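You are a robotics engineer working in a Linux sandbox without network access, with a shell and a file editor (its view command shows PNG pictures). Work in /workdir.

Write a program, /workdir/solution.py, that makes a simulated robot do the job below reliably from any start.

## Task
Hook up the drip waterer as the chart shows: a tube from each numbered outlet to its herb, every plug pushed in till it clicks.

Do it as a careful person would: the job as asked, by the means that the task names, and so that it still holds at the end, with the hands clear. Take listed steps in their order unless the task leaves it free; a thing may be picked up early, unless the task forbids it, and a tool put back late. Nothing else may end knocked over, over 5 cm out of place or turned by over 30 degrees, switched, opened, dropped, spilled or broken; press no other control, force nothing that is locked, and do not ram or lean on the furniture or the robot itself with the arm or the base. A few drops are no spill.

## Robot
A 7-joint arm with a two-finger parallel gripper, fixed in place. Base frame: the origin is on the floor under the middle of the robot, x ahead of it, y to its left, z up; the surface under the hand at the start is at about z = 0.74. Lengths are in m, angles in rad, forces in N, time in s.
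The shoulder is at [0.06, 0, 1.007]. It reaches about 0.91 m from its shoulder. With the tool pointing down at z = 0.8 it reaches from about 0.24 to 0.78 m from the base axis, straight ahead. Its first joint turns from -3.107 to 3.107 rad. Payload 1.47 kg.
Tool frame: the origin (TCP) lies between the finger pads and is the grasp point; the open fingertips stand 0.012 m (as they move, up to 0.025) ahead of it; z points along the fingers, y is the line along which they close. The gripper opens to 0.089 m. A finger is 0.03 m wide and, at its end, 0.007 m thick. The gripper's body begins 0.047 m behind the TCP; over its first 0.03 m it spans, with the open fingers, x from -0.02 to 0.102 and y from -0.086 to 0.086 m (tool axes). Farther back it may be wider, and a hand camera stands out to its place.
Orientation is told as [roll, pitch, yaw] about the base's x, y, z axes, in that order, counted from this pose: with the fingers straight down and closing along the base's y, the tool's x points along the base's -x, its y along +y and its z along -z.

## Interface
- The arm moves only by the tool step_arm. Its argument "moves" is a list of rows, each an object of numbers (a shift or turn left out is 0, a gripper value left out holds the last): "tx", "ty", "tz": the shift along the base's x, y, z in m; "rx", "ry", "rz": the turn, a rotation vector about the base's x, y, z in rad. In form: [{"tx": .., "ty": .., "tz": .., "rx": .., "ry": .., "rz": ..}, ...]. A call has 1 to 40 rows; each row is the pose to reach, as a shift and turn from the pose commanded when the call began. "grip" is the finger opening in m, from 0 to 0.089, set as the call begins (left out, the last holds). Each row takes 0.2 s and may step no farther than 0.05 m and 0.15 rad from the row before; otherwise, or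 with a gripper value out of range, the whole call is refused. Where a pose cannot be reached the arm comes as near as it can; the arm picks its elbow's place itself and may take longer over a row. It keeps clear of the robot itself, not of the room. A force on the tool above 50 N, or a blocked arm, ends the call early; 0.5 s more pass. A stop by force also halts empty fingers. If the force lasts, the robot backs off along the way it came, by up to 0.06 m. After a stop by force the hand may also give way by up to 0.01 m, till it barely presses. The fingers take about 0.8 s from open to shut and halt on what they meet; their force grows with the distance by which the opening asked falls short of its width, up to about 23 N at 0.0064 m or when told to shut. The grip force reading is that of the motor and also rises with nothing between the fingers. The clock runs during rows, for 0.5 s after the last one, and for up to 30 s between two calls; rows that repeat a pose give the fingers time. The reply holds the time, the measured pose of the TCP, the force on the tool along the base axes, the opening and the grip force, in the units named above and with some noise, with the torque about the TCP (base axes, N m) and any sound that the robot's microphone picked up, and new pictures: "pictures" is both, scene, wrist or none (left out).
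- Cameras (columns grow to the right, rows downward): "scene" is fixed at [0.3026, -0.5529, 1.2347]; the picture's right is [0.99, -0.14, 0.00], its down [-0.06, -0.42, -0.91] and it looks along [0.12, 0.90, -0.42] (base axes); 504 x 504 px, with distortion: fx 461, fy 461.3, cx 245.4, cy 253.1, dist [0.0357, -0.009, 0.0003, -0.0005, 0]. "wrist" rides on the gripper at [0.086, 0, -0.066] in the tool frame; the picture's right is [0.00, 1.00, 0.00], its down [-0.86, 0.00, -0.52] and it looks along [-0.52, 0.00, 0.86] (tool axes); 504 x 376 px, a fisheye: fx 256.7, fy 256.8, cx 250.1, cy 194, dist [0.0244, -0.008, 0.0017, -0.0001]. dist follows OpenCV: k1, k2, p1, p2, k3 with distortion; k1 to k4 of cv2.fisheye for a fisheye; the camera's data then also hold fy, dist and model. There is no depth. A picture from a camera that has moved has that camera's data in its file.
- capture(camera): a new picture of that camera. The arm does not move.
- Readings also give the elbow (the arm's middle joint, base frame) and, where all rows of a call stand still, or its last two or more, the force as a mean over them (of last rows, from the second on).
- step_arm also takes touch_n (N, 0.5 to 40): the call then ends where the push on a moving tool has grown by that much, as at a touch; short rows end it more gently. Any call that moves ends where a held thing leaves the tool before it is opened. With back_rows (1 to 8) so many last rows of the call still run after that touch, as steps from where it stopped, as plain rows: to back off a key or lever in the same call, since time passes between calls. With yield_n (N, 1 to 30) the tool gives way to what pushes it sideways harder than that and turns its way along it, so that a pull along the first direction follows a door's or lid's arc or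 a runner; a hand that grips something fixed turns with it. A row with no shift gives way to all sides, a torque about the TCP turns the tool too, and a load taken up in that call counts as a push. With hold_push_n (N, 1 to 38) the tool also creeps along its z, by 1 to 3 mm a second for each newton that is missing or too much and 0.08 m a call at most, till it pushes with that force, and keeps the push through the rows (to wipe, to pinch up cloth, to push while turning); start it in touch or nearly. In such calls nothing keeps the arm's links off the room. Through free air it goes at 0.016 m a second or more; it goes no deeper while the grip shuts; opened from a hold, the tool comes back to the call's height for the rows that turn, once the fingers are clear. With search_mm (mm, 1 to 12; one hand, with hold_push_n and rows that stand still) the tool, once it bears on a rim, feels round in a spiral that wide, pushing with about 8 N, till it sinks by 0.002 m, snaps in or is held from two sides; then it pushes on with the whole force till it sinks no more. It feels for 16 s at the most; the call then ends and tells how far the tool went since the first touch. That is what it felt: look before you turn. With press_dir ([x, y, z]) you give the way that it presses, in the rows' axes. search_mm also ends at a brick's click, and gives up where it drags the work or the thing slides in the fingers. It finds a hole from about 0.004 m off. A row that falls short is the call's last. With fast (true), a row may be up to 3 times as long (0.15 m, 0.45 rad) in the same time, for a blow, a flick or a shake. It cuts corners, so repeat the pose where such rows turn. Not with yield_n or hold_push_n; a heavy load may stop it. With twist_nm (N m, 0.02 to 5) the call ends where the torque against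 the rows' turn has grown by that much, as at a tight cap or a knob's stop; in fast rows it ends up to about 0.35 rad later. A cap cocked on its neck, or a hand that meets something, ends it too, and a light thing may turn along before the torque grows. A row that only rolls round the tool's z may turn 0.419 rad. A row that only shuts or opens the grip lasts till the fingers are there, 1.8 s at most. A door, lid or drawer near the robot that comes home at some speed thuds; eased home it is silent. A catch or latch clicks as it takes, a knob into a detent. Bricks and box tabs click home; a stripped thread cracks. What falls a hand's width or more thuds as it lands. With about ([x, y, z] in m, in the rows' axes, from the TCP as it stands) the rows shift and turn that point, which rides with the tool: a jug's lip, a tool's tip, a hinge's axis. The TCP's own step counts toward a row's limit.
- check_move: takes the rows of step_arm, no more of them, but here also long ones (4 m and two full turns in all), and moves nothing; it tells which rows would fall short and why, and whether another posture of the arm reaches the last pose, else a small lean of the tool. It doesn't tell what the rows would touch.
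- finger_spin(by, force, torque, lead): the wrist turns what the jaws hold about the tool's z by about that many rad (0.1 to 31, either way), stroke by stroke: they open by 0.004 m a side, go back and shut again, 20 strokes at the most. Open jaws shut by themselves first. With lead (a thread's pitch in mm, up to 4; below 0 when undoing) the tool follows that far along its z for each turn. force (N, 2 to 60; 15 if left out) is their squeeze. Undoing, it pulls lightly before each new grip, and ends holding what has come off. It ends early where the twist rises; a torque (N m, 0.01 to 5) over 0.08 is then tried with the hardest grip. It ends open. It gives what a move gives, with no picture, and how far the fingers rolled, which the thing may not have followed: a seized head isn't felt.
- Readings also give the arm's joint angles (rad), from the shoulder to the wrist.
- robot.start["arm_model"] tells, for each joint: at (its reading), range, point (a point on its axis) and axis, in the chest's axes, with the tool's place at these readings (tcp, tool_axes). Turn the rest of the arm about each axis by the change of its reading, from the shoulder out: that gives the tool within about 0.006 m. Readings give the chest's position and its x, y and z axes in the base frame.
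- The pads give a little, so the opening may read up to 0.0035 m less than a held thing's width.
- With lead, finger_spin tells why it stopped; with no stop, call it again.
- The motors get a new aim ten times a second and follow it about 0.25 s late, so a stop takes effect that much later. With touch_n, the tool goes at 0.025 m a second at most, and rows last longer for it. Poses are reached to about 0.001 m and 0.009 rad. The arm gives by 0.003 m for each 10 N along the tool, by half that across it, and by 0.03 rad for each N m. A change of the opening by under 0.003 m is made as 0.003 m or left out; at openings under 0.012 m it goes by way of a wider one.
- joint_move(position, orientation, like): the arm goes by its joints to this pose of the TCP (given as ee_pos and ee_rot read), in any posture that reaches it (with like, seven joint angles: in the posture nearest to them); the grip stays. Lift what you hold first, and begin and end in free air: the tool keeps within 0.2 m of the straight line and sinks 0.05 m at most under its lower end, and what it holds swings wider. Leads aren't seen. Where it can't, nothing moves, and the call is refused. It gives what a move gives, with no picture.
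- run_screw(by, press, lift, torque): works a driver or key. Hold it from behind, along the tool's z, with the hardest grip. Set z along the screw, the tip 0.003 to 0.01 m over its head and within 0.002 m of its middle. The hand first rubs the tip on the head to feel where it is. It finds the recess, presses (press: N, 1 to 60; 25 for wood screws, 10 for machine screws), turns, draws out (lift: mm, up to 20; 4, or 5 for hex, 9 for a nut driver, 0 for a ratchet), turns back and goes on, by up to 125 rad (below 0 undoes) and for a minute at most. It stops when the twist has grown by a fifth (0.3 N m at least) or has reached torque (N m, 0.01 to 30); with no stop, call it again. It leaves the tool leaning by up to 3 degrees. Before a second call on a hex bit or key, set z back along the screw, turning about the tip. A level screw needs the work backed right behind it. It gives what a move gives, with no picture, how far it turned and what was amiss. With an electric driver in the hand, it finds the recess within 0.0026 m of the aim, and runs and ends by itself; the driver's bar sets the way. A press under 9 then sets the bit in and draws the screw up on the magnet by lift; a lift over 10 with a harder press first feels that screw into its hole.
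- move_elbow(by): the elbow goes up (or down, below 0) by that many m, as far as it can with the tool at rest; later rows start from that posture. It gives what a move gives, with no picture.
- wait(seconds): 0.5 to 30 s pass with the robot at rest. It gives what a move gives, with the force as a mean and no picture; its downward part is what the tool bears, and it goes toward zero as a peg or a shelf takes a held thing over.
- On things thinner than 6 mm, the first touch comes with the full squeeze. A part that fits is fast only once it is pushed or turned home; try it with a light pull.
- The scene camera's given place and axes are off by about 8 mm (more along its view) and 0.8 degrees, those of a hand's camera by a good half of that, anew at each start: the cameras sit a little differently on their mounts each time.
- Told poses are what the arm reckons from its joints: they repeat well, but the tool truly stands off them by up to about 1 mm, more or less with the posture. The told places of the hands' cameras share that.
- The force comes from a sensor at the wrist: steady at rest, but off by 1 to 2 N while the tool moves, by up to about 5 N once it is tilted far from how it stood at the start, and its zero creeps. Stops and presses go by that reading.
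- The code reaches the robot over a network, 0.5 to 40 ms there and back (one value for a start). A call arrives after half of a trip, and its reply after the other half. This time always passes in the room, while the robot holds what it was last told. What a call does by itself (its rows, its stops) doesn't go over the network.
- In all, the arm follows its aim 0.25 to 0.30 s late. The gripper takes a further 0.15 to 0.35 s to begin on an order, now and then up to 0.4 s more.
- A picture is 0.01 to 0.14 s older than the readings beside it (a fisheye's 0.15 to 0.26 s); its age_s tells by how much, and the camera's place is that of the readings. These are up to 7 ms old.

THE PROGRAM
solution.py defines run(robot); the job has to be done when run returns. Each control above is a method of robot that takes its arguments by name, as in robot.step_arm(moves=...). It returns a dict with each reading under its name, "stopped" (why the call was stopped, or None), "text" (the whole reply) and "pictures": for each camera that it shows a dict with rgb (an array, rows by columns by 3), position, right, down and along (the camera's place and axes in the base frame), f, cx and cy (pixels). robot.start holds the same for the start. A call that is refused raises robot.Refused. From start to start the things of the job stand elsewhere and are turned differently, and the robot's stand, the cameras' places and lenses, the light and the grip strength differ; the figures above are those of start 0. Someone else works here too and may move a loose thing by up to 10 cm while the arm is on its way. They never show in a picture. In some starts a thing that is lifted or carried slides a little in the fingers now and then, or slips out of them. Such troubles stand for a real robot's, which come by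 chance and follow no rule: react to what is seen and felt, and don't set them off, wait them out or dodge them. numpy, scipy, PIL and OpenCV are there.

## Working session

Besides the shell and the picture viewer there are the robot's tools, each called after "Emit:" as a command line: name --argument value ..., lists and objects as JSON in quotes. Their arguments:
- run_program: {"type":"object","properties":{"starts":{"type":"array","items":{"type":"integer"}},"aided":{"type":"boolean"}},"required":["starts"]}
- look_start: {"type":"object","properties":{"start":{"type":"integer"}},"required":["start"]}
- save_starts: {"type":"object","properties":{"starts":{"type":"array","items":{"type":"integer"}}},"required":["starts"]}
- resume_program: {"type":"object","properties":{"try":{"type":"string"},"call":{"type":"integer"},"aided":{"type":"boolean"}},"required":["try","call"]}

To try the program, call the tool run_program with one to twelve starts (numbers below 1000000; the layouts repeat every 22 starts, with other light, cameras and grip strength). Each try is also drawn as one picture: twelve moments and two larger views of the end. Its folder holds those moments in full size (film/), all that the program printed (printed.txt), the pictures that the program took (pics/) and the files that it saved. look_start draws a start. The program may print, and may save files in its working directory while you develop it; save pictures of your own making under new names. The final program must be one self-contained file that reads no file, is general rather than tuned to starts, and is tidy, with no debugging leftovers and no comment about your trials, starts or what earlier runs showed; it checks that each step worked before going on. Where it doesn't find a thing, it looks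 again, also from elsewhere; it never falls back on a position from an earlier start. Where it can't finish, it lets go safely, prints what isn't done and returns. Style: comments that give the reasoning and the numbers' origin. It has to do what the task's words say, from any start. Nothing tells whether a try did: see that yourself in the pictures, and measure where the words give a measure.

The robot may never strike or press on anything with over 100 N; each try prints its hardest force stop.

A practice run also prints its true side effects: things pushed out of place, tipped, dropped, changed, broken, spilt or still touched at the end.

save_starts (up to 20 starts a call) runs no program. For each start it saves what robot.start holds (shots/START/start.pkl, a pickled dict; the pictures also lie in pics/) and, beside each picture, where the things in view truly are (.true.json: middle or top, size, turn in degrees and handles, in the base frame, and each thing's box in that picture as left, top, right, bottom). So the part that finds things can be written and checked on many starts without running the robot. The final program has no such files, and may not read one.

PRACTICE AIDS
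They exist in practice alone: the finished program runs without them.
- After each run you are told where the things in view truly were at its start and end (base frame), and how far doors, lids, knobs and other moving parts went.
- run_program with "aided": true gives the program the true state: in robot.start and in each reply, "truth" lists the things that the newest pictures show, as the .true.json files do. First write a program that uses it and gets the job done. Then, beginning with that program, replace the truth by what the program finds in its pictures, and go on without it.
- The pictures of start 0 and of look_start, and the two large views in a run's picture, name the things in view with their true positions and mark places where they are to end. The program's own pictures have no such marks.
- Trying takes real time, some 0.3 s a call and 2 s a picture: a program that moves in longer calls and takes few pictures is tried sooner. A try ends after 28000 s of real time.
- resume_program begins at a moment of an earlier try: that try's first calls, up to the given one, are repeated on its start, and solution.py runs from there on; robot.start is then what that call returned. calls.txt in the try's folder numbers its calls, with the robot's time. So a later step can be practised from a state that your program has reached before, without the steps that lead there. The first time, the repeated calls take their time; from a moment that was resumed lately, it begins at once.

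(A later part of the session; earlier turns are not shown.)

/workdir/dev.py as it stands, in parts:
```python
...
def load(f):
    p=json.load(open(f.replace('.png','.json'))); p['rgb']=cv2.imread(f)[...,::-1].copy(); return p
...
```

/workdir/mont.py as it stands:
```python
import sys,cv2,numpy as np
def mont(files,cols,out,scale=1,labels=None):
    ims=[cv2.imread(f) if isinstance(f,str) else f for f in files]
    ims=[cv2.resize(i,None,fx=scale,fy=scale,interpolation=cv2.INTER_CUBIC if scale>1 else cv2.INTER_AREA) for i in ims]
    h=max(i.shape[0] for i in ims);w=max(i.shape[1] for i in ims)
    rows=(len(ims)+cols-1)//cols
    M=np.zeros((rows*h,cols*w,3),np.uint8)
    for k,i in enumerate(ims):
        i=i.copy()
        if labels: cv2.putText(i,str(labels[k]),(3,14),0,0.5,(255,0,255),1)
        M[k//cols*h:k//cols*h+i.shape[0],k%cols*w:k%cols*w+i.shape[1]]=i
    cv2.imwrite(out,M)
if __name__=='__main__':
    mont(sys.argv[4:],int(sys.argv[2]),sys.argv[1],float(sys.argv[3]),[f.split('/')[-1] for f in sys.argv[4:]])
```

```bash
cd /workdir && sed -n 1,140p runs/021_start22/log.txt | cut -c1-260
```

```text
  #1 step n20 {'grip': 0.089}  t5/3 [0.3873, 0.2335, 1.1225] F [-0.1, -0.1, -0.1] o 0.0888 j [1.0, -0.4, -0.3, 2.0, -0.1, 1.4, -0.0]  
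  #2 step n8 {'grip': 0.089} PIC t7/5 [0.3753, 0.2859, 1.1178] F [-0.1, 0.3, -0.7] o 0.0888 j [0.9, -0.3, -0.1, 2.0, -0.2, 1.3, 0.9]  
  #3 step n7 {'grip': 0.089} PIC t9/7 [0.3937, 0.1049, 1.0983] F [0.0, 0.5, 0.0] o 0.0888 j [0.8, -0.5, -0.4, 2.1, -0.2, 1.4, 0.5]  
  #4 step n12 {'grip': 0.089} PIC t12/10 [0.3836, 0.4975, 1.098] F [-0.3, 0.3, 0.1] o 0.0888 j [1.1, 0.4, -0.1, 1.1, -0.0, 1.6, 1.0]  
  #5 step n5 {'grip': 0.089} PIC t15/14 [0.3699, 0.5624, 1.0236] F [-0.1, 0.5, -0.4] o 0.0888 j [1.2, 0.6, -0.1, 1.1, -0.1, 1.4, 1.1]  
  #6 step n5 {'grip': 0.089} PIC t17/15 [0.3046, 0.5755, 1.0006] F [0.2, 0.5, -1.6] o 0.0888 j [1.5, 0.4, -0.2, 1.5, -0.4, 1.1, 1.5]  
  #7 step n7 {'grip': 0.089} PIC t19/17 [0.2391, 0.3869, 0.9954] F [0.1, 0.3, -2.2] o 0.0888 j [1.5, -0.2, -0.1, 2.3, -0.8, 1.1, 1.8]  
  #8 step n8 {'grip': 0.089} PIC t21/20 [0.4334, 0.306, 1.0318] F [0.0, 0.5, 0.3] o 0.0888 j [1.4, -0.0, -0.7, 1.9, -0.0, 1.3, 0.7]  
  #9 step n7 {'grip': 0.089} PIC t23/22 [0.3829, 0.1332, 1.0035] F [-0.2, 0.1, -1.4] o 0.0888 j [1.1, -0.9, -0.5, 2.7, -0.8, 1.0, 1.0]  
  #10 step n6 {'grip': 0.089} PIC t25/24 [0.4248, -0.0243, 1.0287] F [-0.2, 0.4, -0.1] o 0.0888 j [1.1, -0.8, -0.9, 2.3, -0.6, 1.4, 0.5]  
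mount [ 0.0017  0.0045  0.0128 -0.001   0.     -0.0003]
stock 1 [[1.05], [1.19], [1.17, 0.44]] [([0.001, -0.003], 3.7), ([-0.018, -0.314], -6.8), ([-0.023, 0.259], 4.0)]
   links [(43, 217, ''), (44, 338, ''), (48, 334, ''), (44, 217, ''), (47, 244, '')]
  #11 step n13 {'grip': 0.089} PIC t40/46 [0.498, 0.3561, 1.1619] F [-0.1, 0.4, -3.5] o 0.0888 j [1.3, -0.2, -0.3, 2.0, -1.1, 0.9, 1.5]  
== next the herb of outlet 5 [-0.069 -0.37   0.746] 0.0
  #12 step n20 {'grip': 0.089} PIC t45/50 [0.4949, 0.0504, 0.888] F [-1.0, 6.1, 3.5] o 0.0892 j [0.9, 0.0, -0.6, 2.2, -0.4, 0.9, 2.0]  
  #13 step n4 {'grip': 0.089} PIC t46/52 [0.4144, 0.0454, 0.8835] F [0.5, 0.6, -0.7] o 0.0888 j [1.0, -0.2, -0.7, 2.5, -0.5, 1.0, 2.2]  
close 0.8865 [-0.0007  0.0019  0.0012] 0.7475 -0.5204 -3.7329
free 0.024 (np.float64(18.0), np.float64(0.0), np.float64(0.2861738595188883))
  #14 step n6 {'grip': 0.021}  t48/54 [0.4158, -0.0008, 0.8837] F [0.5, 0.9, -0.8] o 0.0211 j [0.9, -0.3, -0.7, 2.5, -0.6, 1.0, 2.1]  
  #15 step n5   t50/55 [0.4162, -0.0011, 0.7779] F [0.7, 0.8, -0.8] o 0.0211 j [0.9, 0.1, -0.7, 2.6, -0.5, 0.6, 2.1]  
  #16 step n10 {'touch_n': 3}  t52/56 [0.4161, -0.0001, 0.7686] F [0.4, 0.4, -0.1] o 0.0211 j [0.9, 0.1, -0.7, 2.6, -0.5, 0.5, 2.1]  stopped in row 9: the force on the tool changed by as much as was asked; the commanded pose now lies on the row's line, as far 
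touch [ 0.0001  0.0005 -0.0006] stopped in row 9: the force on the tool changed by as much as was asked; the commanded pose now lies on the row's line, as far along as the tool got
  #17 step n1   t53/57 [0.4163, -0.0001, 0.7696] F [0.5, 0.6, -0.3] o 0.0211 j [0.9, 0.1, -0.7, 2.6, -0.5, 0.5, 2.1]  
  #18 step n1 {'grip': 0.0} PIC t54/59 [0.4164, -0.0001, 0.7697] F [0.6, 0.6, -0.5] o 0.0153 j [0.9, 0.1, -0.7, 2.6, -0.5, 0.5, 2.1]  
  #19 step n20 {'touch_n': 8} PIC t67/89 [0.3975, 0.1615, 0.8667] F [0.1, 0.3, -1.3] o 0.0148 j [1.2, -0.4, -0.7, 2.7, -0.8, 0.6, 1.3]  
cube 0.29 [-0.0008 -0.      0.    ]
  #20 step n7 {'touch_n': 6} PIC t70/100 [0.4411, 0.1557, 0.8227] F [-0.2, 0.5, -1.2] o 0.0148 j [1.3, -0.1, -0.9, 2.6, -0.6, 0.3, 1.1]  
cube 0.52 [-0.0004 -0.      0.    ]
  #21 step n7 {'touch_n': 6}  t72/105 [0.4466, 0.155, 0.8229] F [2.2, -0.1, -0.6] o 0.0148 j [1.3, -0.0, -0.9, 2.6, -0.6, 0.3, 1.0]  stopped in row 6: the force on the tool changed by as much as was asked; the commanded pose now lies on the row's line, as far 
enter [-0.0099 -0.0005 -0.0007] [ 2.4 -0.6  0.6] None
  #22 step n7   t74/113 [0.4155, 0.1588, 0.8229] F [0.3, 0.4, -1.1] o 0.0148 j [1.2, -0.1, -0.8, 2.7, -0.8, 0.4, 1.2]  
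give up a plug did not click into the herb of outlet 5
  #23 step n6 {'touch_n': 8}  t77/120 [0.4153, 0.1586, 0.8737] F [0.4, 0.4, -0.6] o 0.0148 j [1.2, -0.3, -0.8, 2.7, -0.7, 0.6, 1.2]  
  #24 step n6 {'touch_n': 8}  t79/127 [0.4232, 0.2154, 0.8743] F [0.2, -0.1, -0.5] o 0.0148 j [1.4, -0.2, -0.9, 2.6, -0.6, 0.5, 0.9]  
  #25 step n20 {'touch_n': 4}  t84/145 [0.423, 0.2147, 0.7746] F [0.0, 0.2, -0.5] o 0.0148 j [1.2, 0.2, -0.7, 2.7, -0.1, 0.0, 0.5]  
  #26 step n1 {'touch_n': 4}  t85/147 [0.4234, 0.2158, 0.7706] F [-0.1, 0.3, -0.3] o 0.0148 j [1.2, 0.2, -0.6, 2.7, -0.1, 0.0, 0.5]  
  #27 step n1 {'grip': 0.022000000000000002}  t86/152 [0.4233, 0.2159, 0.7706] F [0.0, 0.5, -0.8] o 0.022 j [1.2, 0.2, -0.6, 2.7, -0.1, 0.0, 0.5]  
  #28 step n7   t88/158 [0.4232, 0.2153, 0.9696] F [-0.1, 0.3, -0.5] o 0.022 j [1.5, -0.5, -0.8, 2.4, -0.7, 0.9, 0.9]  
  #29 step n3   t89/162 [0.4231, 0.2153, 0.9996] F [-0.1, 0.3, -0.8] o 0.022 j [1.5, -0.6, -0.8, 2.4, -0.6, 1.0, 0.8]  
SETBACK a plug did not click into the herb of outlet 5
  #30 step n8 {'grip': 0.089} PIC t91/170 [0.4248, -0.0243, 1.029] F [0.3, 0.5, 0.0] o 0.0888 j [1.2, -0.8, -0.9, 2.2, -0.6, 1.5, 0.5]  
  #31 step n6 {'grip': 0.089} PIC t93/176 [0.3827, 0.1334, 1.0028] F [0.2, 0.3, -1.4] o 0.0888 j [1.1, -0.9, -0.5, 2.7, -0.8, 1.1, 1.1]  
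  #32 step n7 {'grip': 0.089} PIC t95/180 [0.4337, 0.3066, 1.0317] F [0.0, 0.1, -0.1] o 0.0888 j [1.5, -0.0, -0.8, 1.9, -0.0, 1.3, 0.7]  
  #33 step n8 {'grip': 0.089} PIC t97/183 [0.2388, 0.3859, 0.996] F [0.4, 0.4, -2.3] o 0.0888 j [1.7, -0.3, -0.2, 2.3, -0.8, 1.1, 1.8]  
  #34 step n7 {'grip': 0.089} PIC t99/185 [0.3046, 0.5766, 0.9998] F [0.1, 0.8, -1.6] o 0.0888 j [1.6, 0.4, -0.3, 1.5, -0.4, 1.1, 1.4]  
  #35 step n5 {'grip': 0.089} PIC t101/187 [0.3704, 0.5621, 1.0242] F [0.2, 0.4, -0.4] o 0.0888 j [1.2, 0.6, -0.2, 1.1, 0.0, 1.4, 1.1]  
stock 2 [[1.05], [1.18], [1.17, 0.39, 0.42]] [([0.0, -0.003], 3.8), ([-0.018, -0.314], -6.7), ([-0.024, 0.259], 4.1)]
   links [(30, 345, ''), (35, 24, ''), (27, 185, ''), (36, 185, ''), (50, 24, '')]
== next the herb of outlet 1 [-0.209  0.373  0.746] 0.0
  #36 step n18 {'grip': 0.089} PIC t113/203 [0.2015, 0.6918, 0.8737] F [-0.4, -0.9, 0.8] o 0.0888 j [1.0, 0.6, 0.3, 1.7, -0.0, 0.3, -0.3]  
  #37 step n4 {'grip': 0.089} PIC t114/205 [0.2831, 0.691, 0.8735] F [-0.4, -1.0, 0.7] o 0.0888 j [0.9, 0.7, 0.4, 1.6, -0.0, 0.4, -0.5]  
close 0.8857 [-0.0014  0.0006  0.0019] 0.7476 -1.6109 -2.9579
free 0.03 (np.float64(32.0), np.float64(0.0), np.float64(0.5631146604422613))
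  #38 step n5 {'grip': 0.021}  t116/206 [0.2778, 0.716, 0.8738] F [-0.1, -0.9, 1.1] o 0.0211 j [1.0, 0.8, 0.3, 1.5, -0.0, 0.4, -0.4]  
  #39 step n4   t118/207 [0.2806, 0.7156, 0.7797] F [-0.4, -1.0, 0.7] o 0.0211 j [1.0, 1.0, 0.3, 1.4, -0.1, 0.3, -0.4]  
  #40 step n10 {'touch_n': 3}  t120/208 [0.2785, 0.7148, 0.7694] F [-0.5, -1.3, 1.3] o 0.0211 j [1.0, 1.0, 0.3, 1.4, -0.1, 0.3, -0.4]  stopped in row 9: the force on the tool changed by as much as was asked; the commanded pose now lies on the row's line, as fa
touch [-0.0005 -0.0004 -0.0005] stopped in row 9: the force on the tool changed by as much as was asked; the commanded pose now lies on the row's line, as far along as the tool got
  #41 step n1   t120/209 [0.2788, 0.7148, 0.7703] F [-0.5, -0.8, 0.9] o 0.0211 j [1.0, 1.0, 0.3, 1.4, -0.1, 0.3, -0.4]  
  #42 step n1 {'grip': 0.0} PIC t122/212 [0.2788, 0.7148, 0.7705] F [-0.4, -1.2, 1.0] o 0.0144 j [1.0, 1.0, 0.3, 1.4, -0.1, 0.3, -0.4]  
  #43 step n21 {'touch_n': 8} PIC t134/240 [0.3806, 0.5494, 0.8668] F [0.2, 0.7, -1.9] o 0.0144 j [1.8, 0.6, -0.7, 1.8, -0.2, 0.6, 1.3]  
cube 0.24 [-0.0005 -0.0005  0.    ]
  #44 step n7 {'touch_n': 6} PIC t138/249 [0.4236, 0.552, 0.8244] F [0.0, 0.9, -1.8] o 0.0144 j [1.6, 0.8, -0.7, 1.7, -0.1, 0.5, 1.2]  
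cube 0.53 [0.0002 0.0009 0.    ]
  #45 step n7 {'touch_n': 6}  t140/254 [0.4304, 0.5532, 0.8239] F [-4.4, -2.2, -0.9] o 0.0144 j [1.6, 0.8, -0.6, 1.7, -0.1, 0.5, 1.2]  
enter [-0.0097 -0.0001 -0.0005] [-4.6 -2.6  1. ] None
  #46 step n6   t142/258 [0.4029, 0.5507, 0.8243] F [0.2, 0.6, -1.7] o 0.0144 j [1.7, 0.7, -0.7, 1.7, -0.1, 0.5, 1.2]  
give up a plug did not click into the herb of outlet 1
  #47 step n6 {'touch_n': 8}  t144/264 [0.4031, 0.5515, 0.8755] F [0.1, 0.4, -2.0] o 0.0144 j [1.7, 0.7, -0.7, 1.7, -0.1, 0.6, 1.2]  
  #48 step n8 {'touch_n': 8}  t148/272 [0.3992, 0.4763, 0.8756] F [0.1, 0.9, -2.1] o 0.0144 j [1.9, 0.6, -0.9, 1.8, -0.1, 0.8, 1.5]  
  #49 step n20 {'touch_n': 4}  t152/283 [0.3995, 0.4764, 0.7757] F [0.2, 1.2, -1.6] o 0.0144 j [1.8, 0.8, -0.8, 1.8, -0.1, 0.6, 1.6]  
  #50 step n1 {'touch_n': 4}  t153/285 [0.3994, 0.4767, 0.7709] F [0.0, 0.7, -0.2] o 0.0144 j [1.8, 0.8, -0.8, 1.8, -0.1, 0.6, 1.6]  
  #51 step n1 {'grip': 0.022000000000000002}  t154/290 [0.3993, 0.4763, 0.7706] F [0.2, 0.7, -1.9] o 0.0216 j [1.8, 0.8, -0.8, 1.8, -0.1, 0.6, 1.6]  
  #52 step n7   t157/294 [0.3992, 0.4762, 0.9709] F [0.2, 1.1, -2.1] o 0.0216 j [1.9, 0.5, -0.9, 1.7, -0.2, 1.0, 1.5]  
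SETBACK a plug did not click into the herb of outlet 1
  #53 step n8 {'grip': 0.089} PIC t159/297 [0.3704, 0.5618, 1.0229] F [-0.5, 0.2, -0.4] o 0.0888 j [1.5, 0.6, -0.6, 1.1, 0.2, 1.4, 1.0]  
  #54 step n5 {'grip': 0.089} PIC t160/299 [0.3043, 0.5758, 1.0011] F [0.3, 0.5, -1.6] o 0.0888 j [1.9, 0.5, -0.8, 1.5, -0.1, 1.1, 1.3]  
  #55 step n7 {'grip': 0.089} PIC t162/301 [0.2384, 0.3871, 0.9957] F [0.1, 0.4, -2.0] o 0.0888 j [2.3, -0.4, -0.8, 2.3, -0.9, 1.3, 1.9]  
  #56 step n8 {'grip': 0.089} PIC t165/303 [0.4337, 0.3059, 1.0307] F [-0.1, 0.1, 0.0] o 0.0888 j [2.4, -0.6, -1.4, 1.8, -0.6, 1.4, 1.2]  
  #57 step n7 {'grip': 0.089} PIC t167/305 [0.3827, 0.1331, 1.0037] F [0.0, 0.5, -1.1] o 0.0888 j [1.6, -1.1, -0.7, 2.6, -1.1, 1.4, 1.3]  
  #58 step n6 {'grip': 0.089} PIC t168/308 [0.4249, -0.0242, 1.0287] F [-0.2, 0.4, 0.1] o 0.0888 j [1.5, -1.2, -0.9, 2.2, -0.9, 1.7, 0.8]  
stock 3 [[1.04], [1.2, 0.38], [1.15, 0.45]] [([0.0, -0.003], 3.7), ([-0.019, -0.314], -6.8), ([-0.024, 0.259], 3.9)]
   links [(33, 28, ''), (30, 28, ''), (26, 85, ''), (90, 100, ''), (32, 85, '')]
== next the herb of outlet 5 [-0.249 -0.247  0.746] 0.0
  #59 step n16 {'grip': 0.089} PIC t180/323 [0.3092, 0.1327, 0.8693] F [0.9, 1.3, -1.9] o 0.0888 j [1.6, -0.3, -0.7, 2.6, -0.7, 1.3, 2.6]  
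  #60 step n4 {'grip': 0.089} PIC t182/325 [0.2442, 0.1452, 0.8698] F [0.9, 1.5, -2.4] o 0.0888 j [1.7, -0.3, -0.6, 2.7, -0.6, 1.4, 2.7]  
close 0.8795 [-0.0012  0.0003  0.0057] 0.7517 1.5311 -5.2656
free 0.03 (np.float64(39.0), np.float64(-9.0), np.float64(0.249885173930932))
  #61 step n5   t183/326 [0.2438, 0.1455, 0.9698] F [0.9, 1.7, -2.5] o 0.0888 j [1.7, -0.5, -0.5, 2.5, -0.6, 1.7, 2.7]  
SETBACK a plug could not be gripped where it lay
  #62 step n17 {'grip': 0.089} PIC t187/330 [0.4252, -0.024, 1.0287] F [-0.5, 0.3, 0.0] o 0.0888 j [1.6, -1.4, -0.9, 2.2, -1.0, 1.9, 0.9]  
  #63 step n6 {'grip': 0.089} PIC t189/332 [0.3835, 0.1332, 1.0028] F [-0.1, 0.4, -1.3] o 0.0888 j [1.8, -1.3, -0.8, 2.6, -1.2, 1.6, 1.4]  
  #64 step n7 {'grip': 0.089} PIC t191/334 [0.4334, 0.3058, 1.0323] F [-0.1, 0.5, -0.1] o 0.0888 j [2.5, -0.9, -1.3, 1.8, -0.9, 1.6, 1.3]  
  #65 step n8 {'grip': 0.089} PIC t193/336 [0.2386, 0.387, 0.9953] F [0.1, 0.8, -2.5] o 0.0888 j [2.6, -0.5, -1.0, 2.3, -1.1, 1.4, 2.0]  
  #66 step n7 {'grip': 0.089} PIC t195/338 [0.304, 0.5764, 1.0011] F [-0.1, 0.6, -1.7] o 0.0888 j [2.0, 0.6, -0.9, 1.5, -0.0, 1.1, 1.2]  
  #67 step n5 {'grip': 0.089} PIC t197/340 [0.3704, 0.5616, 1.0235] F [0.0, 0.4, -0.3] o 0.0888 j [1.5, 0.7, -0.7, 1.1, 0.3, 1.4, 0.9]  
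stock 4 [[1.04], [1.18], [1.16, 0.33, 0.42]] [([0.001, -0.003], 3.8), ([-0.018, -0.314], -6.8), ([-0.025, 0.26], 4.3)]
   links [(34, 31, ''), (27, 83, ''), (34, 31, ''), (35, 83, ''), (86, 99, '')]
== next the herb of outlet 1 [-0.066  0.273  0.747] 0.0
  #68 step n13 {'grip': 0.089} PIC t209/356 [0.3224, 0.5717, 0.8866] F [-0.3, -0.3, 0.4] o 0.0888 j [1.5, 0.5, -0.4, 1.8, 0.3, 0.6, -0.3]  
  #69 step n4 {'grip': 0.089} PIC t210/358 [0.4025, 0.571, 0.885] F [-0.1, -0.1, 0.4] o 0.0888 j [1.3, 0.6, -0.4, 1.6, 0.4, 0.7, -0.5]  
close 0.8936 [-0.0004 -0.0005  0.0004] 0.7475 -1.1128 -4.748
free 0.03 (np.float64(18.0), np.float64(0.0), np.float64(0.5679462628952456))
  #70 step n6 {'grip': 0.021}  t212/360 [0.4181, 0.6193, 0.8848] F [-0.3, -0.1, 0.8] o 0.0209 j [1.3, 0.7, -0.4, 1.4, 0.4, 0.8, -0.4]  
  #71 step n5   t213/361 [0.4188, 0.6182, 0.7787] F [0.1, 0.0, 0.6] o 0.0209 j [1.3, 0.9, -0.3, 1.4, 0.5, 0.6, -0.5]  
  #72 step n10 {'touch_n': 3}  t216/363 [0.4181, 0.6184, 0.7685] F [-0.4, -0.2, 0.7] o 0.0209 j [1.3, 0.9, -0.3, 1.4, 0.5, 0.6, -0.5]  stopped in row 9: the force on the tool changed by as much as was asked; the commanded pose now lies on the row's line, as fa
touch [-0.0001 -0.0002 -0.0007] stopped in row 9: the force on the tool changed by as much as was asked; the commanded pose now lies on the row's line, as far along as the tool got
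  #73 step n1   t216/363 [0.4182, 0.6184, 0.7695] F [-0.2, -0.2, 0.4] o 0.0209 j [1.3, 0.9, -0.3, 1.4, 0.5, 0.6, -0.5]  
  #74 step n1 {'grip': 0.0} PIC t218/366 [0.4182, 0.6183, 0.7695] F [-0.3, -0.1, 0.7] o 0.0144 j [1.3, 0.9, -0.3, 1.4, 0.5, 0.6, -0.5]  
  #75 step n17 {'touch_n': 8} PIC t227/401 [0.3825, 0.5499, 0.8656] F [0.4, 0.6, -1.1] o 0.0144 j [1.9, 0.8, -0.9, 1.7, 0.4, 0.8, 0.9]  
cube 0.24 [-0.0003 -0.0005  0.    ]
  #76 step n7 {'touch_n': 6} PIC t231/411 [0.4257, 0.5519, 0.8222] F [-0.3, 0.7, -1.0] o 0.0144 j [1.7, 0.9, -0.8, 1.6, 0.4, 0.7, 0.8]  
cube 0.51 [0.0001 0.0007 0.    ]
  #77 step n8 {'touch_n': 6}  t233/419 [0.4332, 0.5533, 0.823] F [-0.7, 0.5, -0.9] o 0.0144 j [1.7, 0.9, -0.8, 1.6, 0.4, 0.7, 0.8]  stopped in row 8: the force on the tool changed by as much as was asked; the commanded pose now lies on the row's line, as far a
enter [-0.0092 -0.0002  0.0002] [-4.7 -1.7  1. ] None
  #78 step n19 {'about': [0.025897997192563187, 0.0018642136674189502, -0.02112105821186722]}  t238/435 [0.4356, 0.5537, 0.8225] F [0.9, 1.6, -1.8] o 0.0144 j [1.7, 0.9, -0.8, 1.6, 0.4, 0.7, 0.8]  
twist [-0.0067  0.0002 -0.0003] [ 0.4  0.7 -0.8] None
  #79 step n19 {'about': [0.025932022345607843, 0.0019777132864691378, -0.021068923047851892]}  t242/450 [0.4373, 0.5543, 0.8223] F [-3.8, -0.8, -0.8] o 0.0144 j [1.7, 0.9, -0.8, 1.5, 0.4, 0.7, 0.8]  
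twist [-0.0051  0.0007 -0.0007] [-4.5 -1.6  0.6] None
  #80 step n19 {'about': [0.02578271758906095, 0.001985785580698492, -0.021250618356252676]}  t246/464 [0.4392, 0.5546, 0.8223] F [-7.3, -2.5, 0.1] o 0.0148 j [1.7, 0.9, -0.8, 1.5, 0.4, 0.7, 0.8]  
twist [-0.0033  0.0007 -0.0008] [-7.5 -2.6  1.2] None
  #81 step n19 {'about': [0.02570836534530376, 0.0018363647748566455, -0.02135388411645376]}  t251/477 [0.4412, 0.5545, 0.8225] F [-7.5, -1.9, 0.4] o 0.0144 j [1.7, 0.9, -0.8, 1.5, 0.4, 0.7, 0.8]  
twist [-0.0013  0.0006 -0.0006] [-7.2 -2.1  1.4] None
  #82 step n19 {'about': [0.025698259733340518, 0.001972155922626009, -0.02135393872023394]}  t255/487 [0.443, 0.5546, 0.8224] F [-6.3, -1.6, 0.4] o 0.0144 j [1.6, 0.9, -0.8, 1.5, 0.4, 0.7, 0.8] snap 
twist [ 0.0004  0.0005 -0.0008] [-6.5 -1.8  1.4] snap
  #83 step n2   t256/489 [0.4429, 0.5546, 0.8223] F [-2.6, 0.9, -1.4] o 0.0144 j [1.6, 0.9, -0.8, 1.5, 0.4, 0.7, 0.8]  
  #84 step n1 {'grip': 0.022000000000000002}  t257/492 [0.4457, 0.5545, 0.8238] F [1.0, 3.5, -0.5] o 0.022 j [1.6, 0.9, -0.8, 1.5, 0.4, 0.7, 0.8]  
  #85 step n6   t259/496 [0.4454, 0.5526, 0.9692] F [-0.2, 0.3, -0.9] o 0.0216 j [1.7, 0.7, -0.9, 1.4, 0.3, 1.0, 0.8]  
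  #86 step n5 {'grip': 0.089} PIC t260/499 [0.3697, 0.5627, 1.0241] F [-0.1, 0.1, 0.2] o 0.0888 j [1.6, 0.7, -0.8, 1.1, 0.4, 1.4, 0.9]  
  #87 step n5 {'grip': 0.089} PIC t262/503 [0.3051, 0.5759, 1.001] F [0.1, 0.5, -1.5] o 0.0888 j [2.0, 0.6, -0.9, 1.5, -0.0, 1.1, 1.2]  
  #88 step n7 {'grip': 0.089} PIC t264/507 [0.2378, 0.3872, 0.995] F [0.3, 0.8, -2.2] o 0.0888 j [2.5, -0.4, -0.9, 2.3, -1.0, 1.3, 2.0]  
  #89 step n8 {'grip': 0.089} PIC t266/511 [0.4342, 0.3056, 1.0318] F [-0.2, 0.5, -0.1] o 0.0888 j [2.5, -0.7, -1.4, 1.8, -0.7, 1.5, 1.2]  
  #90 step n7 {'grip': 0.089} PIC t268/514 [0.3829, 0.1331, 1.0039] F [0.0, 0.8, -1.6] o 0.0888 j [1.6, -1.2, -0.8, 2.6, -1.1, 1.5, 1.3]  
  #91 step n6 {'grip': 0.089} PIC t270/517 [0.4244, -0.0242, 1.028] F [0.2, 0.3, 0.0] o 0.0888 j [1.6, -1.2, -0.9, 2.2, -0.9, 1.8, 0.8]  
stock 5 [[1.05], [1.2], [1.14, 0.42, 0.3]] [([0.001, -0.003], 3.7), ([-0.018, -0.314], -6.9), ([-0.023, 0.259], 4.3)]
   links [(41, 30, 'S'), (26, 1, ''), (200, 1, ''), (31, 30, ''), (35, 40, '')]
== next outlet 1 [-0.093 -0.27   0.748] 1.0
rearrange False 0 [(np.float64(0.65), None, None), (np.float64(1.69), 11, array([-0.03,  0.12,  0.  ]))]
  #92 step n12 {'grip': 0.089} PIC t281/543 [0.4447, 0.1531, 0.8954] F [0.3, 0.9, -0.1] o 0.0888 j [2.0, -0.7, -1.4, 2.3, -0.9, 1.3, 2.3]  
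  #93 step n4 {'grip': 0.089} PIC t283/546 [0.3645, 0.1536, 0.8951] F [0.4, 0.9, 0.0] o 0.0888 j [1.8, -0.8, -1.1, 2.5, -0.9, 1.3, 2.4]  
```

View /workdir/start0/pics/000_scene.png

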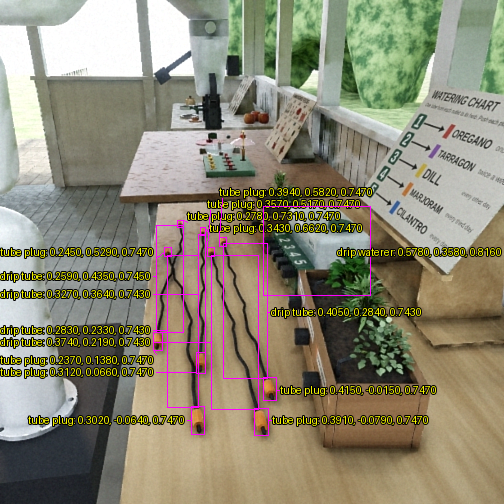

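```bash
cd /workdir && python mont.py v/m22.png 2 1 runs/021_start22/map0[1-8].png && python mont.py v/m41.png 2 1 runs/021_start41/map0[1-8].png; nproc; free -g
```

```text
2
               total        used        free      shared  buff/cache   available
Mem:               3           0           3           0           0           3
Swap:              0           0           0
```

View /workdir/v/m22.png

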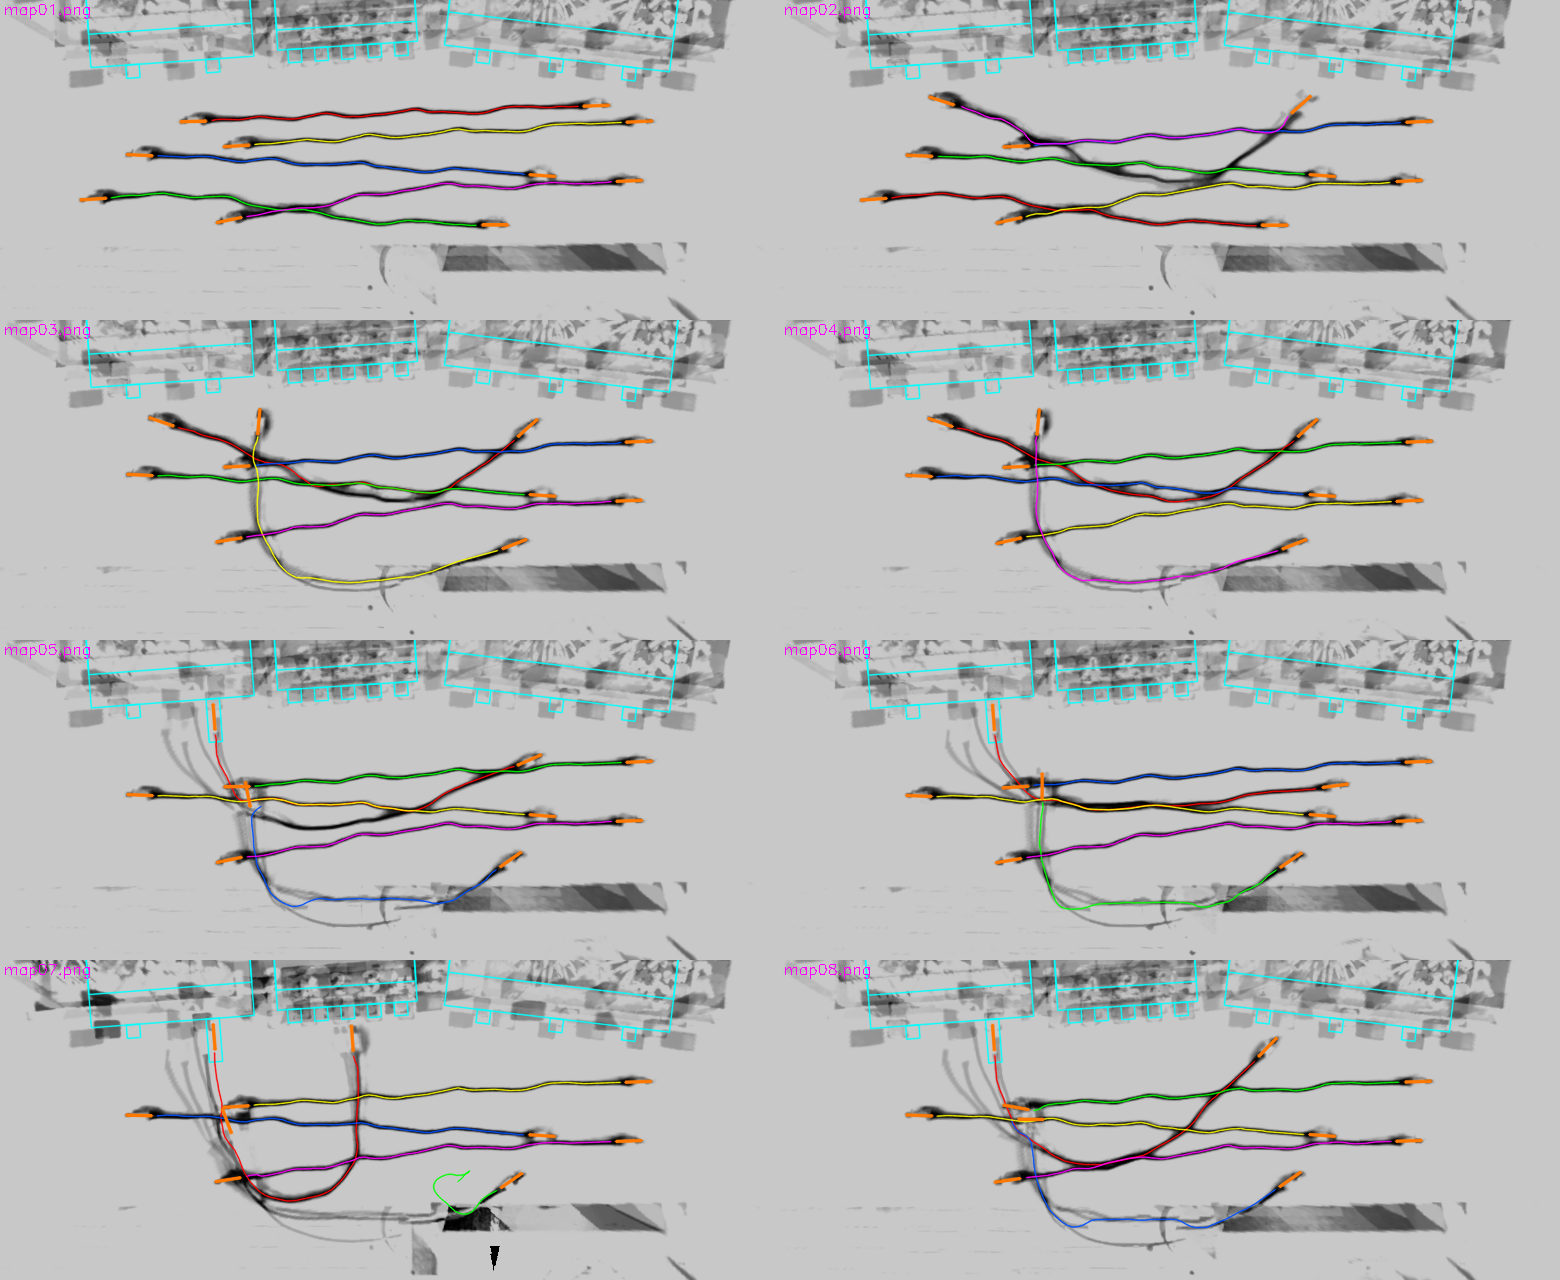

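View /workdir/runs/021_start22/film.png

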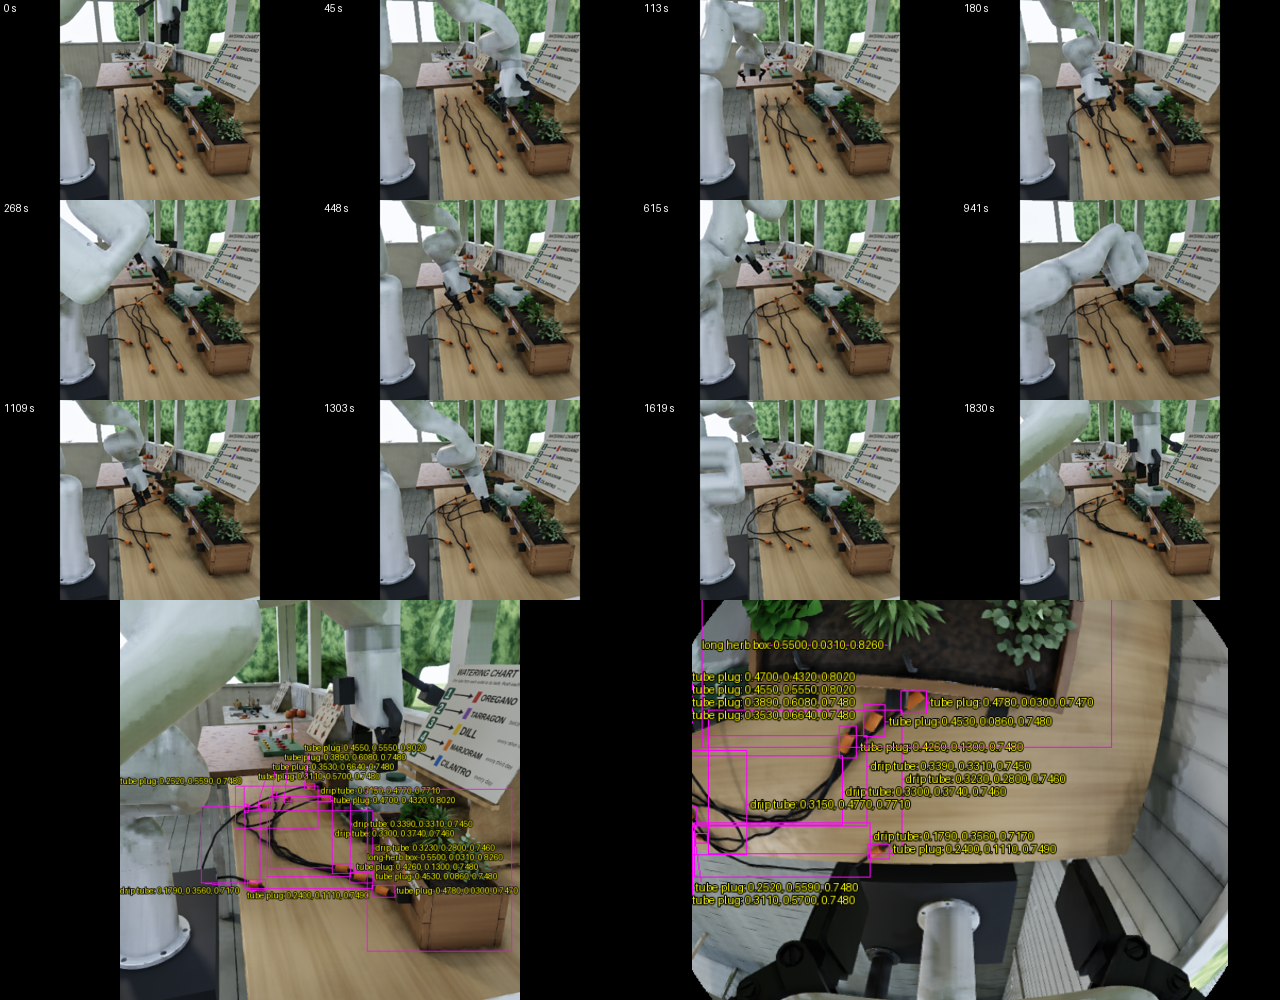

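```bash
cd /workdir && grep -n -B6 -A3 "above 50\|over 50\|50 N\|blocked" runs/021_start*/log.txt | cut -c1-330 | head -40; python - <<'E'
import json
t=json.load(open('shots/0/pics/000_wrist.true.json'))
for x in t['things'][:16]: print(x)
E
```

```text
runs/021_start22/log.txt-583-enter [-0.0114  0.0001 -0.0001] [ 0.  -1.5  1.2] None
runs/021_start22/log.txt-584-  #407 step n6   t1073/2216 [0.4128, 0.1633, 0.8176] F [0.9, 0.5, -2.2] o 0.0148 j [1.8, -0.1, -1.2, 2.6, -1.1, 0.6, 1.6]  
runs/021_start22/log.txt-585-give up a plug did not click into the herb of outlet 5
runs/021_start22/log.txt-586-  #408 step n6 {'touch_n': 8}  t1075/2225 [0.412, 0.1634, 0.8696] F [0.4, 1.1, -2.7] o 0.0148 j [1.7, -0.4, -1.0, 2.6, -1.1, 0.9, 1.5]  
runs/021_start22/log.txt-587-  #409 step n8 {'touch_n': 8}  t1078/2234 [0.3877, 0.2007, 0.8695] F [0.4, 0.1, -2.0] o 0.0148 j [1.6, -0.6, -1.1, 2.7, -1.3, 0.7, 1.5]  
runs/021_start22/log.txt-588-  #410 step n20 {'touch_n': 4}  t1082/2256 [0.3878, 0.2004, 0.7701] F [0.2, 0.0, -1.1] o 0.0148 j [2.3, -0.3, -1.8, 2.7, -1.7, 0.5, 1.9]  
runs/021_start22/log.txt:589:  #411 step n1 {'touch_n': 4}  t1083/2260 [0.3874, 0.2005, 0.7692] F [0.3, -0.4, -1.1] o 0.0148 j [2.3, -0.4, -1.9, 2.7, -1.7, 0.5, 1.9]  stopped in row 1: the force on the tool passed its limit at 50 N (the readings are from after the stop); the commanded pose is now the measured one
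runs/021_start22/log.txt-590-  #412 step n1 {'grip': 0.022000000000000002}  t1084/2265 [0.3874, 0.2005, 0.7692] F [0.4, 0.1, -1.7] o 0.0216 j [2.3, -0.4, -1.9, 2.7, -1.7, 0.5, 1.9]  
runs/021_start22/log.txt-591-  #413 step n8   t1086/2272 [0.3869, 0.2002, 0.9706] F [-0.1, 0.3, -1.6] o 0.0216 j [1.6, -0.8, -0.8, 2.6, -1.0, 1.1, 1.3]  
runs/021_start22/log.txt-592-SETBACK a plug did not click into the herb of outlet 5
{'name': 'drip tube', 'centre': [0.283, 0.233, 0.743], 'corners': [[0.248, 0.507, 0.747], [0.301, -0.043, 0.747], [0.301, -0.043, 0.747], [0.248, 0.507, 0.747]], 'top_z': 0.747, 'box': [30, 37, 327, 97]}
{'name': 'tube plug', 'centre': [0.245, 0.529, 0.747], 'size': [0.015, 0.015, 0.047], 'yaw': 9.0, 'tilt': 90, 'foot_top_z': [0.74, 0.755], 'box': [321, 31, 352, 47]}
{'name': 'tube plug', 'centre': [0.302, -0.064, 0.747], 'size': [0.015, 0.015, 0.047], 'yaw': -176.0, 'tilt': 90, 'foot_top_z': [0.74, 0.755], 'box': [17, 92, 32, 104]}
{'name': 'drip tube', 'centre': [0.259, 0.435, 0.745], 'corners': [[0.237, 0.159, 0.747], [0.237, 0.159, 0.747], [0.279, 0.71, 0.747], [0.279, 0.71, 0.747]], 'top_z': 0.749, 'box': [101, 40, 428, 80]}
{'name': 'tube plug', 'centre': [0.278, 0.731, 0.747], 'size': [0.015, 0.015, 0.047], 'yaw': 3.0, 'tilt': 90, 'foot_top_z': [0.738, 0.756], 'box': [425, 70, 447, 84]}
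{'name': 'tube plug', 'centre': [0.237, 0.138, 0.747], 'size': [0.015, 0.015, 0.047], 'yaw': -180.0, 'tilt': 90, 'foot_top_z': [0.738, 0.756], 'box': [84, 37, 111, 52]}
{'name': 'drip tube', 'centre': [0.327, 0.364, 0.743], 'corners': [[0.313, 0.088, 0.747], [0.313, 0.088, 0.747], [0.342, 0.641, 0.747], [0.342, 0.641, 0.747]], 'top_z': 0.747, 'box': [76, 83, 391, 110]}
{'name': 'tube plug', 'centre': [0.343, 0.662, 0.747], 'size': [0.015, 0.015, 0.047], 'yaw': -3.0, 'tilt': 90, 'foot_top_z': [0.74, 0.755], 'box': [389, 99, 413, 112]}
{'name': 'tube plug', 'centre': [0.312, 0.066, 0.747], 'size': [0.015, 0.015, 0.047], 'yaw': 177.0, 'tilt': 90, 'foot_top_z': [0.74, 0.755], 'box': [59, 85, 81, 98]}
{'name': 'drip tube', 'centre': [0.374, 0.219, 0.743], 'corners': [[0.358, 0.495, 0.747], [0.39, -0.058, 0.747], [0.39, -0.058, 0.747], [0.358, 0.495, 0.747]], 'top_z': 0.747, 'box': [35, 104, 311, 138]}
{'name': 'tube plug', 'centre': [0.357, 0.517, 0.747], 'size': [0.015, 0.015, 0.047], 'yaw': 3.0, 'tilt': 90, 'foot_top_z': [0.74, 0.755], 'box': [310, 99, 339, 111]}
{'name': 'tube plug', 'centre': [0.391, -0.079, 0.747], 'size': [0.015, 0.015, 0.047], 'yaw': -176.0, 'tilt': 90, 'foot_top_z': [0.74, 0.755], 'box': [22, 133, 38, 144]}
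{'name': 'drip tube', 'centre': [0.405, 0.284, 0.743], 'corners': [[0.395, 0.561, 0.747], [0.415, 0.007, 0.747], [0.415, 0.007, 0.747], [0.395, 0.561, 0.747]], 'top_z': 0.747, 'box': [59, 126, 346, 146]}
{'name': 'tube plug', 'centre': [0.394, 0.582, 0.747], 'size': [0.015, 0.015, 0.047], 'yaw': 2.0, 'tilt': 90, 'foot_top_z': [0.74, 0.755], 'box': [345, 124, 370, 135]}
{'name': 'tube plug', 'centre': [0.415, -0.015, 0.747], 'size': [0.015, 0.015, 0.047], 'yaw': -177.0, 'tilt': 90, 'foot_top_z': [0.74, 0.755], 'box': [44, 141, 61, 151]}
{'name': 'drip waterer', 'centre': [0.578, 0.358, 0.816], 'size': [0.21, 0.184, 0.152], 'yaw': -86.0, 'tilt': 0, 'foot_top_z': [0.74, 0.892], 'box': [161, 183, 293, 297]}
```

```bash
cd /workdir && grep -h "^enter\|^close" runs/021_start*/log.txt | cut -c1-100; python - <<'E'
import pickle
r=pickle.load(open('shots/0/start.pkl','rb')); print(r['arm_model']); print(r.keys())
E
```

```text
close 0.8865 [-0.0007  0.0019  0.0012] 0.7475 -0.5204 -3.7329
enter [-0.0099 -0.0005 -0.0007] [ 2.4 -0.6  0.6] None
close 0.8857 [-0.0014  0.0006  0.0019] 0.7476 -1.6109 -2.9579
enter [-0.0097 -0.0001 -0.0005] [-4.6 -2.6  1. ] None
close 0.8795 [-0.0012  0.0003  0.0057] 0.7517 1.5311 -5.2656
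close 0.8936 [-0.0004 -0.0005  0.0004] 0.7475 -1.1128 -4.748
enter [-0.0092 -0.0002  0.0002] [-4.7 -1.7  1. ] None
close 0.9048 [-0.0012  0.001  -0.0013] 0.7465 0.4885 -4.8881
close 0.8933 [-0.0013  0.0007 -0.0006] 0.7464 0.4375 -2.3799
enter [-0.0103  0.0005 -0.0004] [-0.7  0.1  0.5] None
close 0.8983 [-0.0014  0.0001  0.0005] 0.7469 0.6341 -3.0465
enter [-0.0101 -0.0001 -0.0001] [-0.4  0.3 -0.1] None
close 0.8957 [-0.0009  0.0001  0.0011] 0.7476 -1.0935 -7.2437
close 0.8894 [-0.0012 -0.0004  0.0036] 0.7486 -1.9781 -7.7792
close 0.8838 [-0.0013 -0.0003  0.0031] 0.7481 -0.1338 -8.3497
close 0.8773 [-0.0013 -0.0006  0.0033] 0.7482 -0.9816 -6.5962
close 0.8801 [-0.0015  0.0007  0.0013] 0.7467 -0.1821 -7.6316
close 0.891 [-0.001  -0.0001  0.0036] 0.7484 -0.5032 -6.1523
close 0.8882 [-0.0005 -0.0007  0.0037] 0.7478 -0.8331 -6.7617
close 0.896 [-0.0006 -0.      0.0019] 0.7477 -1.6867 -3.6428
enter [-0.0086  0.      0.0004] [-5.6 -2.2  1.5] None
close 0.892 [-0.0012  0.0006 -0.0022] 0.7444 -0.7054 -7.203
enter [-0.0152  0.0001 -0.0003] [-0.3 -0.1  0.2] None
close 0.8858 [-0.0021 -0.001   0.0026] 0.7512 1.019 -7.2927
enter [-0.0114  0.0001 -0.0001] [ 0.  -1.5  1.2] None
close 0.892 [-0.0016 -0.0007  0.0001] 0.748 -0.451 -4.322
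enter [-0.0087  0.0004 -0.0011] [-3.1  1.  -1.5] None
close 0.8991 [-0.001   0.0003  0.0022] 0.7479 0.0744 -3.0573
enter [-0.0108 -0.0003 -0.0005] [ 0.2 -0.8  0. ] None
close 0.8952 [-0.001   0.0006  0.0013] 0.7477 0.1752 -3.059
enter [-0.011  -0.0002 -0.0003] [ 0.3  0.1 -0.2] None
close 0.8801 [0.0021 0.0002 0.0088] 0.7549 -0.0824 -6.0694
close 0.8842 [-0.0012  0.0004  0.0045] 0.7505 -0.4414 -5.7376
enter [-0.01   -0.     -0.0003] [-0.6 -0.3  0.1] None
close 0.8779 [0.0003 0.0016 0.005 ] 0.7507 0.1807 -6.5241
enter [-0.0113  0.0001 -0.0012] [ 0.4  0.5 -1. ] None
close 0.8967 [-0.0017  0.0013 -0.0004] 0.7456 -0.6736 -7.1606
enter [-0.0139  0.0003 -0.0002] [-0.4 -0.2 -0.2] None
close 0.8892 [-0.0015  0.0009  0.0042] 0.7505 0.7125 -3.8196
enter [-0.01    0.     -0.0008] [-1.2 -0.2  0. ] None
close 0.8978 [-0.0011  0.001   0.0019] 0.748 -0.0531 -5.3291
enter [-0.0103  0.0001 -0.0016] [-0.2  0.7 -1.5] None
close 0.8953 [-0.002   0.0007 -0.0012] 0.7449 0.1951 -1.0196
enter [-0.0102  0.0001 -0.0009] [-5.8 -0.3  0.7] None
close 0.8905 [-0.0014  0.0007  0.0002] 0.7461 0.8352 -3.0441
enter [-0.01    0.     -0.0008] [ 0.1  0.2 -0.5] None
close 0.9067 [ 0.0025  0.0011 -0.0001] 0.7464 1.962 -9.039
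enter [-0.0148  0.0006 -0.0006] [-0.3  0.   0.2] None
close 0.9055 [ 0.0028  0.0009 -0.0012] 0.7451 -0.5729 -6.4158
enter [-0.0149  0.0001 -0.0005] [ 0.7 -1.5  0.9] None
close 0.8866 [ 0.0002 -0.0005  0.0035] 0.7504 -0.2222 -4.9311
enter [-0.0106  0.0003 -0.0005] [-0.3  0.1  0.4] None
close 0.9002 [ 0.0023  0.0013 -0.0017] 0.7441 2.1344 4.5723
enter [-0.0105  0.0002 -0.0008] [ 2.6 -0.3 -1.5] None
close 0.9077 [ 0.0004 -0.0012  0.0016] 0.7475 -1.3846 -4.325
enter [-0.0077  0.0008 -0.0006] [-5.2 -0.7  1. ] None
close 0.9028 [0.0019 0.0012 0.0002] 0.7459 0.9731 0.0629
enter [-0.0112  0.0002 -0.0006] [ 0.4  0.  -0.5] None
close 0.8777 [0.0013 0.0001 0.0074] 0.7533 0.9432 -4.5495
close 0.8992 [0.0017 0.0015 0.0001] 0.7461 1.1598 0.7634
close 0.8954 [-0.      0.0006  0.0036] 0.7474 0.1959 -7.2902
close 0.8932 [0.0004 0.0019 0.0038] 0.748 0.8717 -8.2717
close 0.899 [ 0.      0.0005 -0.0009] 0.7446 0.2288 -8.472
{'at': [0.90303, 0.06545, 0.01449, 1.5893, -0.00087, 1.48772, -2.22407], 'range': [[-3.05433, 3.05433], [-2.02458, 2.05949], [-3.05433, 3.05433], [-0.05236, 3.15905], [-3.05433, 3.05433], [-1.65806, 3.10669], [-3.05433, 3.05433]], 'point': [[0.06, 0.0, 0.0], [0.06, 0.0, 0.0], [0.0719, 0.015, 0.2924], [0.1037, 0.0566, 0.2889], [0.3152, 0.3328, 0.3375], [0.3152, 0.3328, 0.3375], [0.3613, 0.3931, 0.2404]], 'axis': [[0.0, 0.0, 1.0], [-0.7852, 0.6193, 0.0], [0.0405, 0.0513, 0.9979], [-0.794, 0.6079, 0.0009], [0.6057, 0.7913, -0.0838], [-0.7941, 0.6078, 0.0001], [-0.0006, -0.0005, -1.0]], 'slides': [False, False, False, False, False, False, False], 'tcp': [0.3612, 0.393, 0.0906], 'tool_axes': [[-1.0, 0.0, 0.0006], [0.0, 1.0, -0.0005], [-0.0006, -0.0005, -1.0]]}
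dict_keys(['stopped', 'text', 'clock', 'ee_pos', 'ee_rot', 'wrist_force', 'moment', 'opening', 'finger_force', 'joint angles', 'elbow', 'chest position', 'chest axes', 'pictures', 'arm_model'])
```

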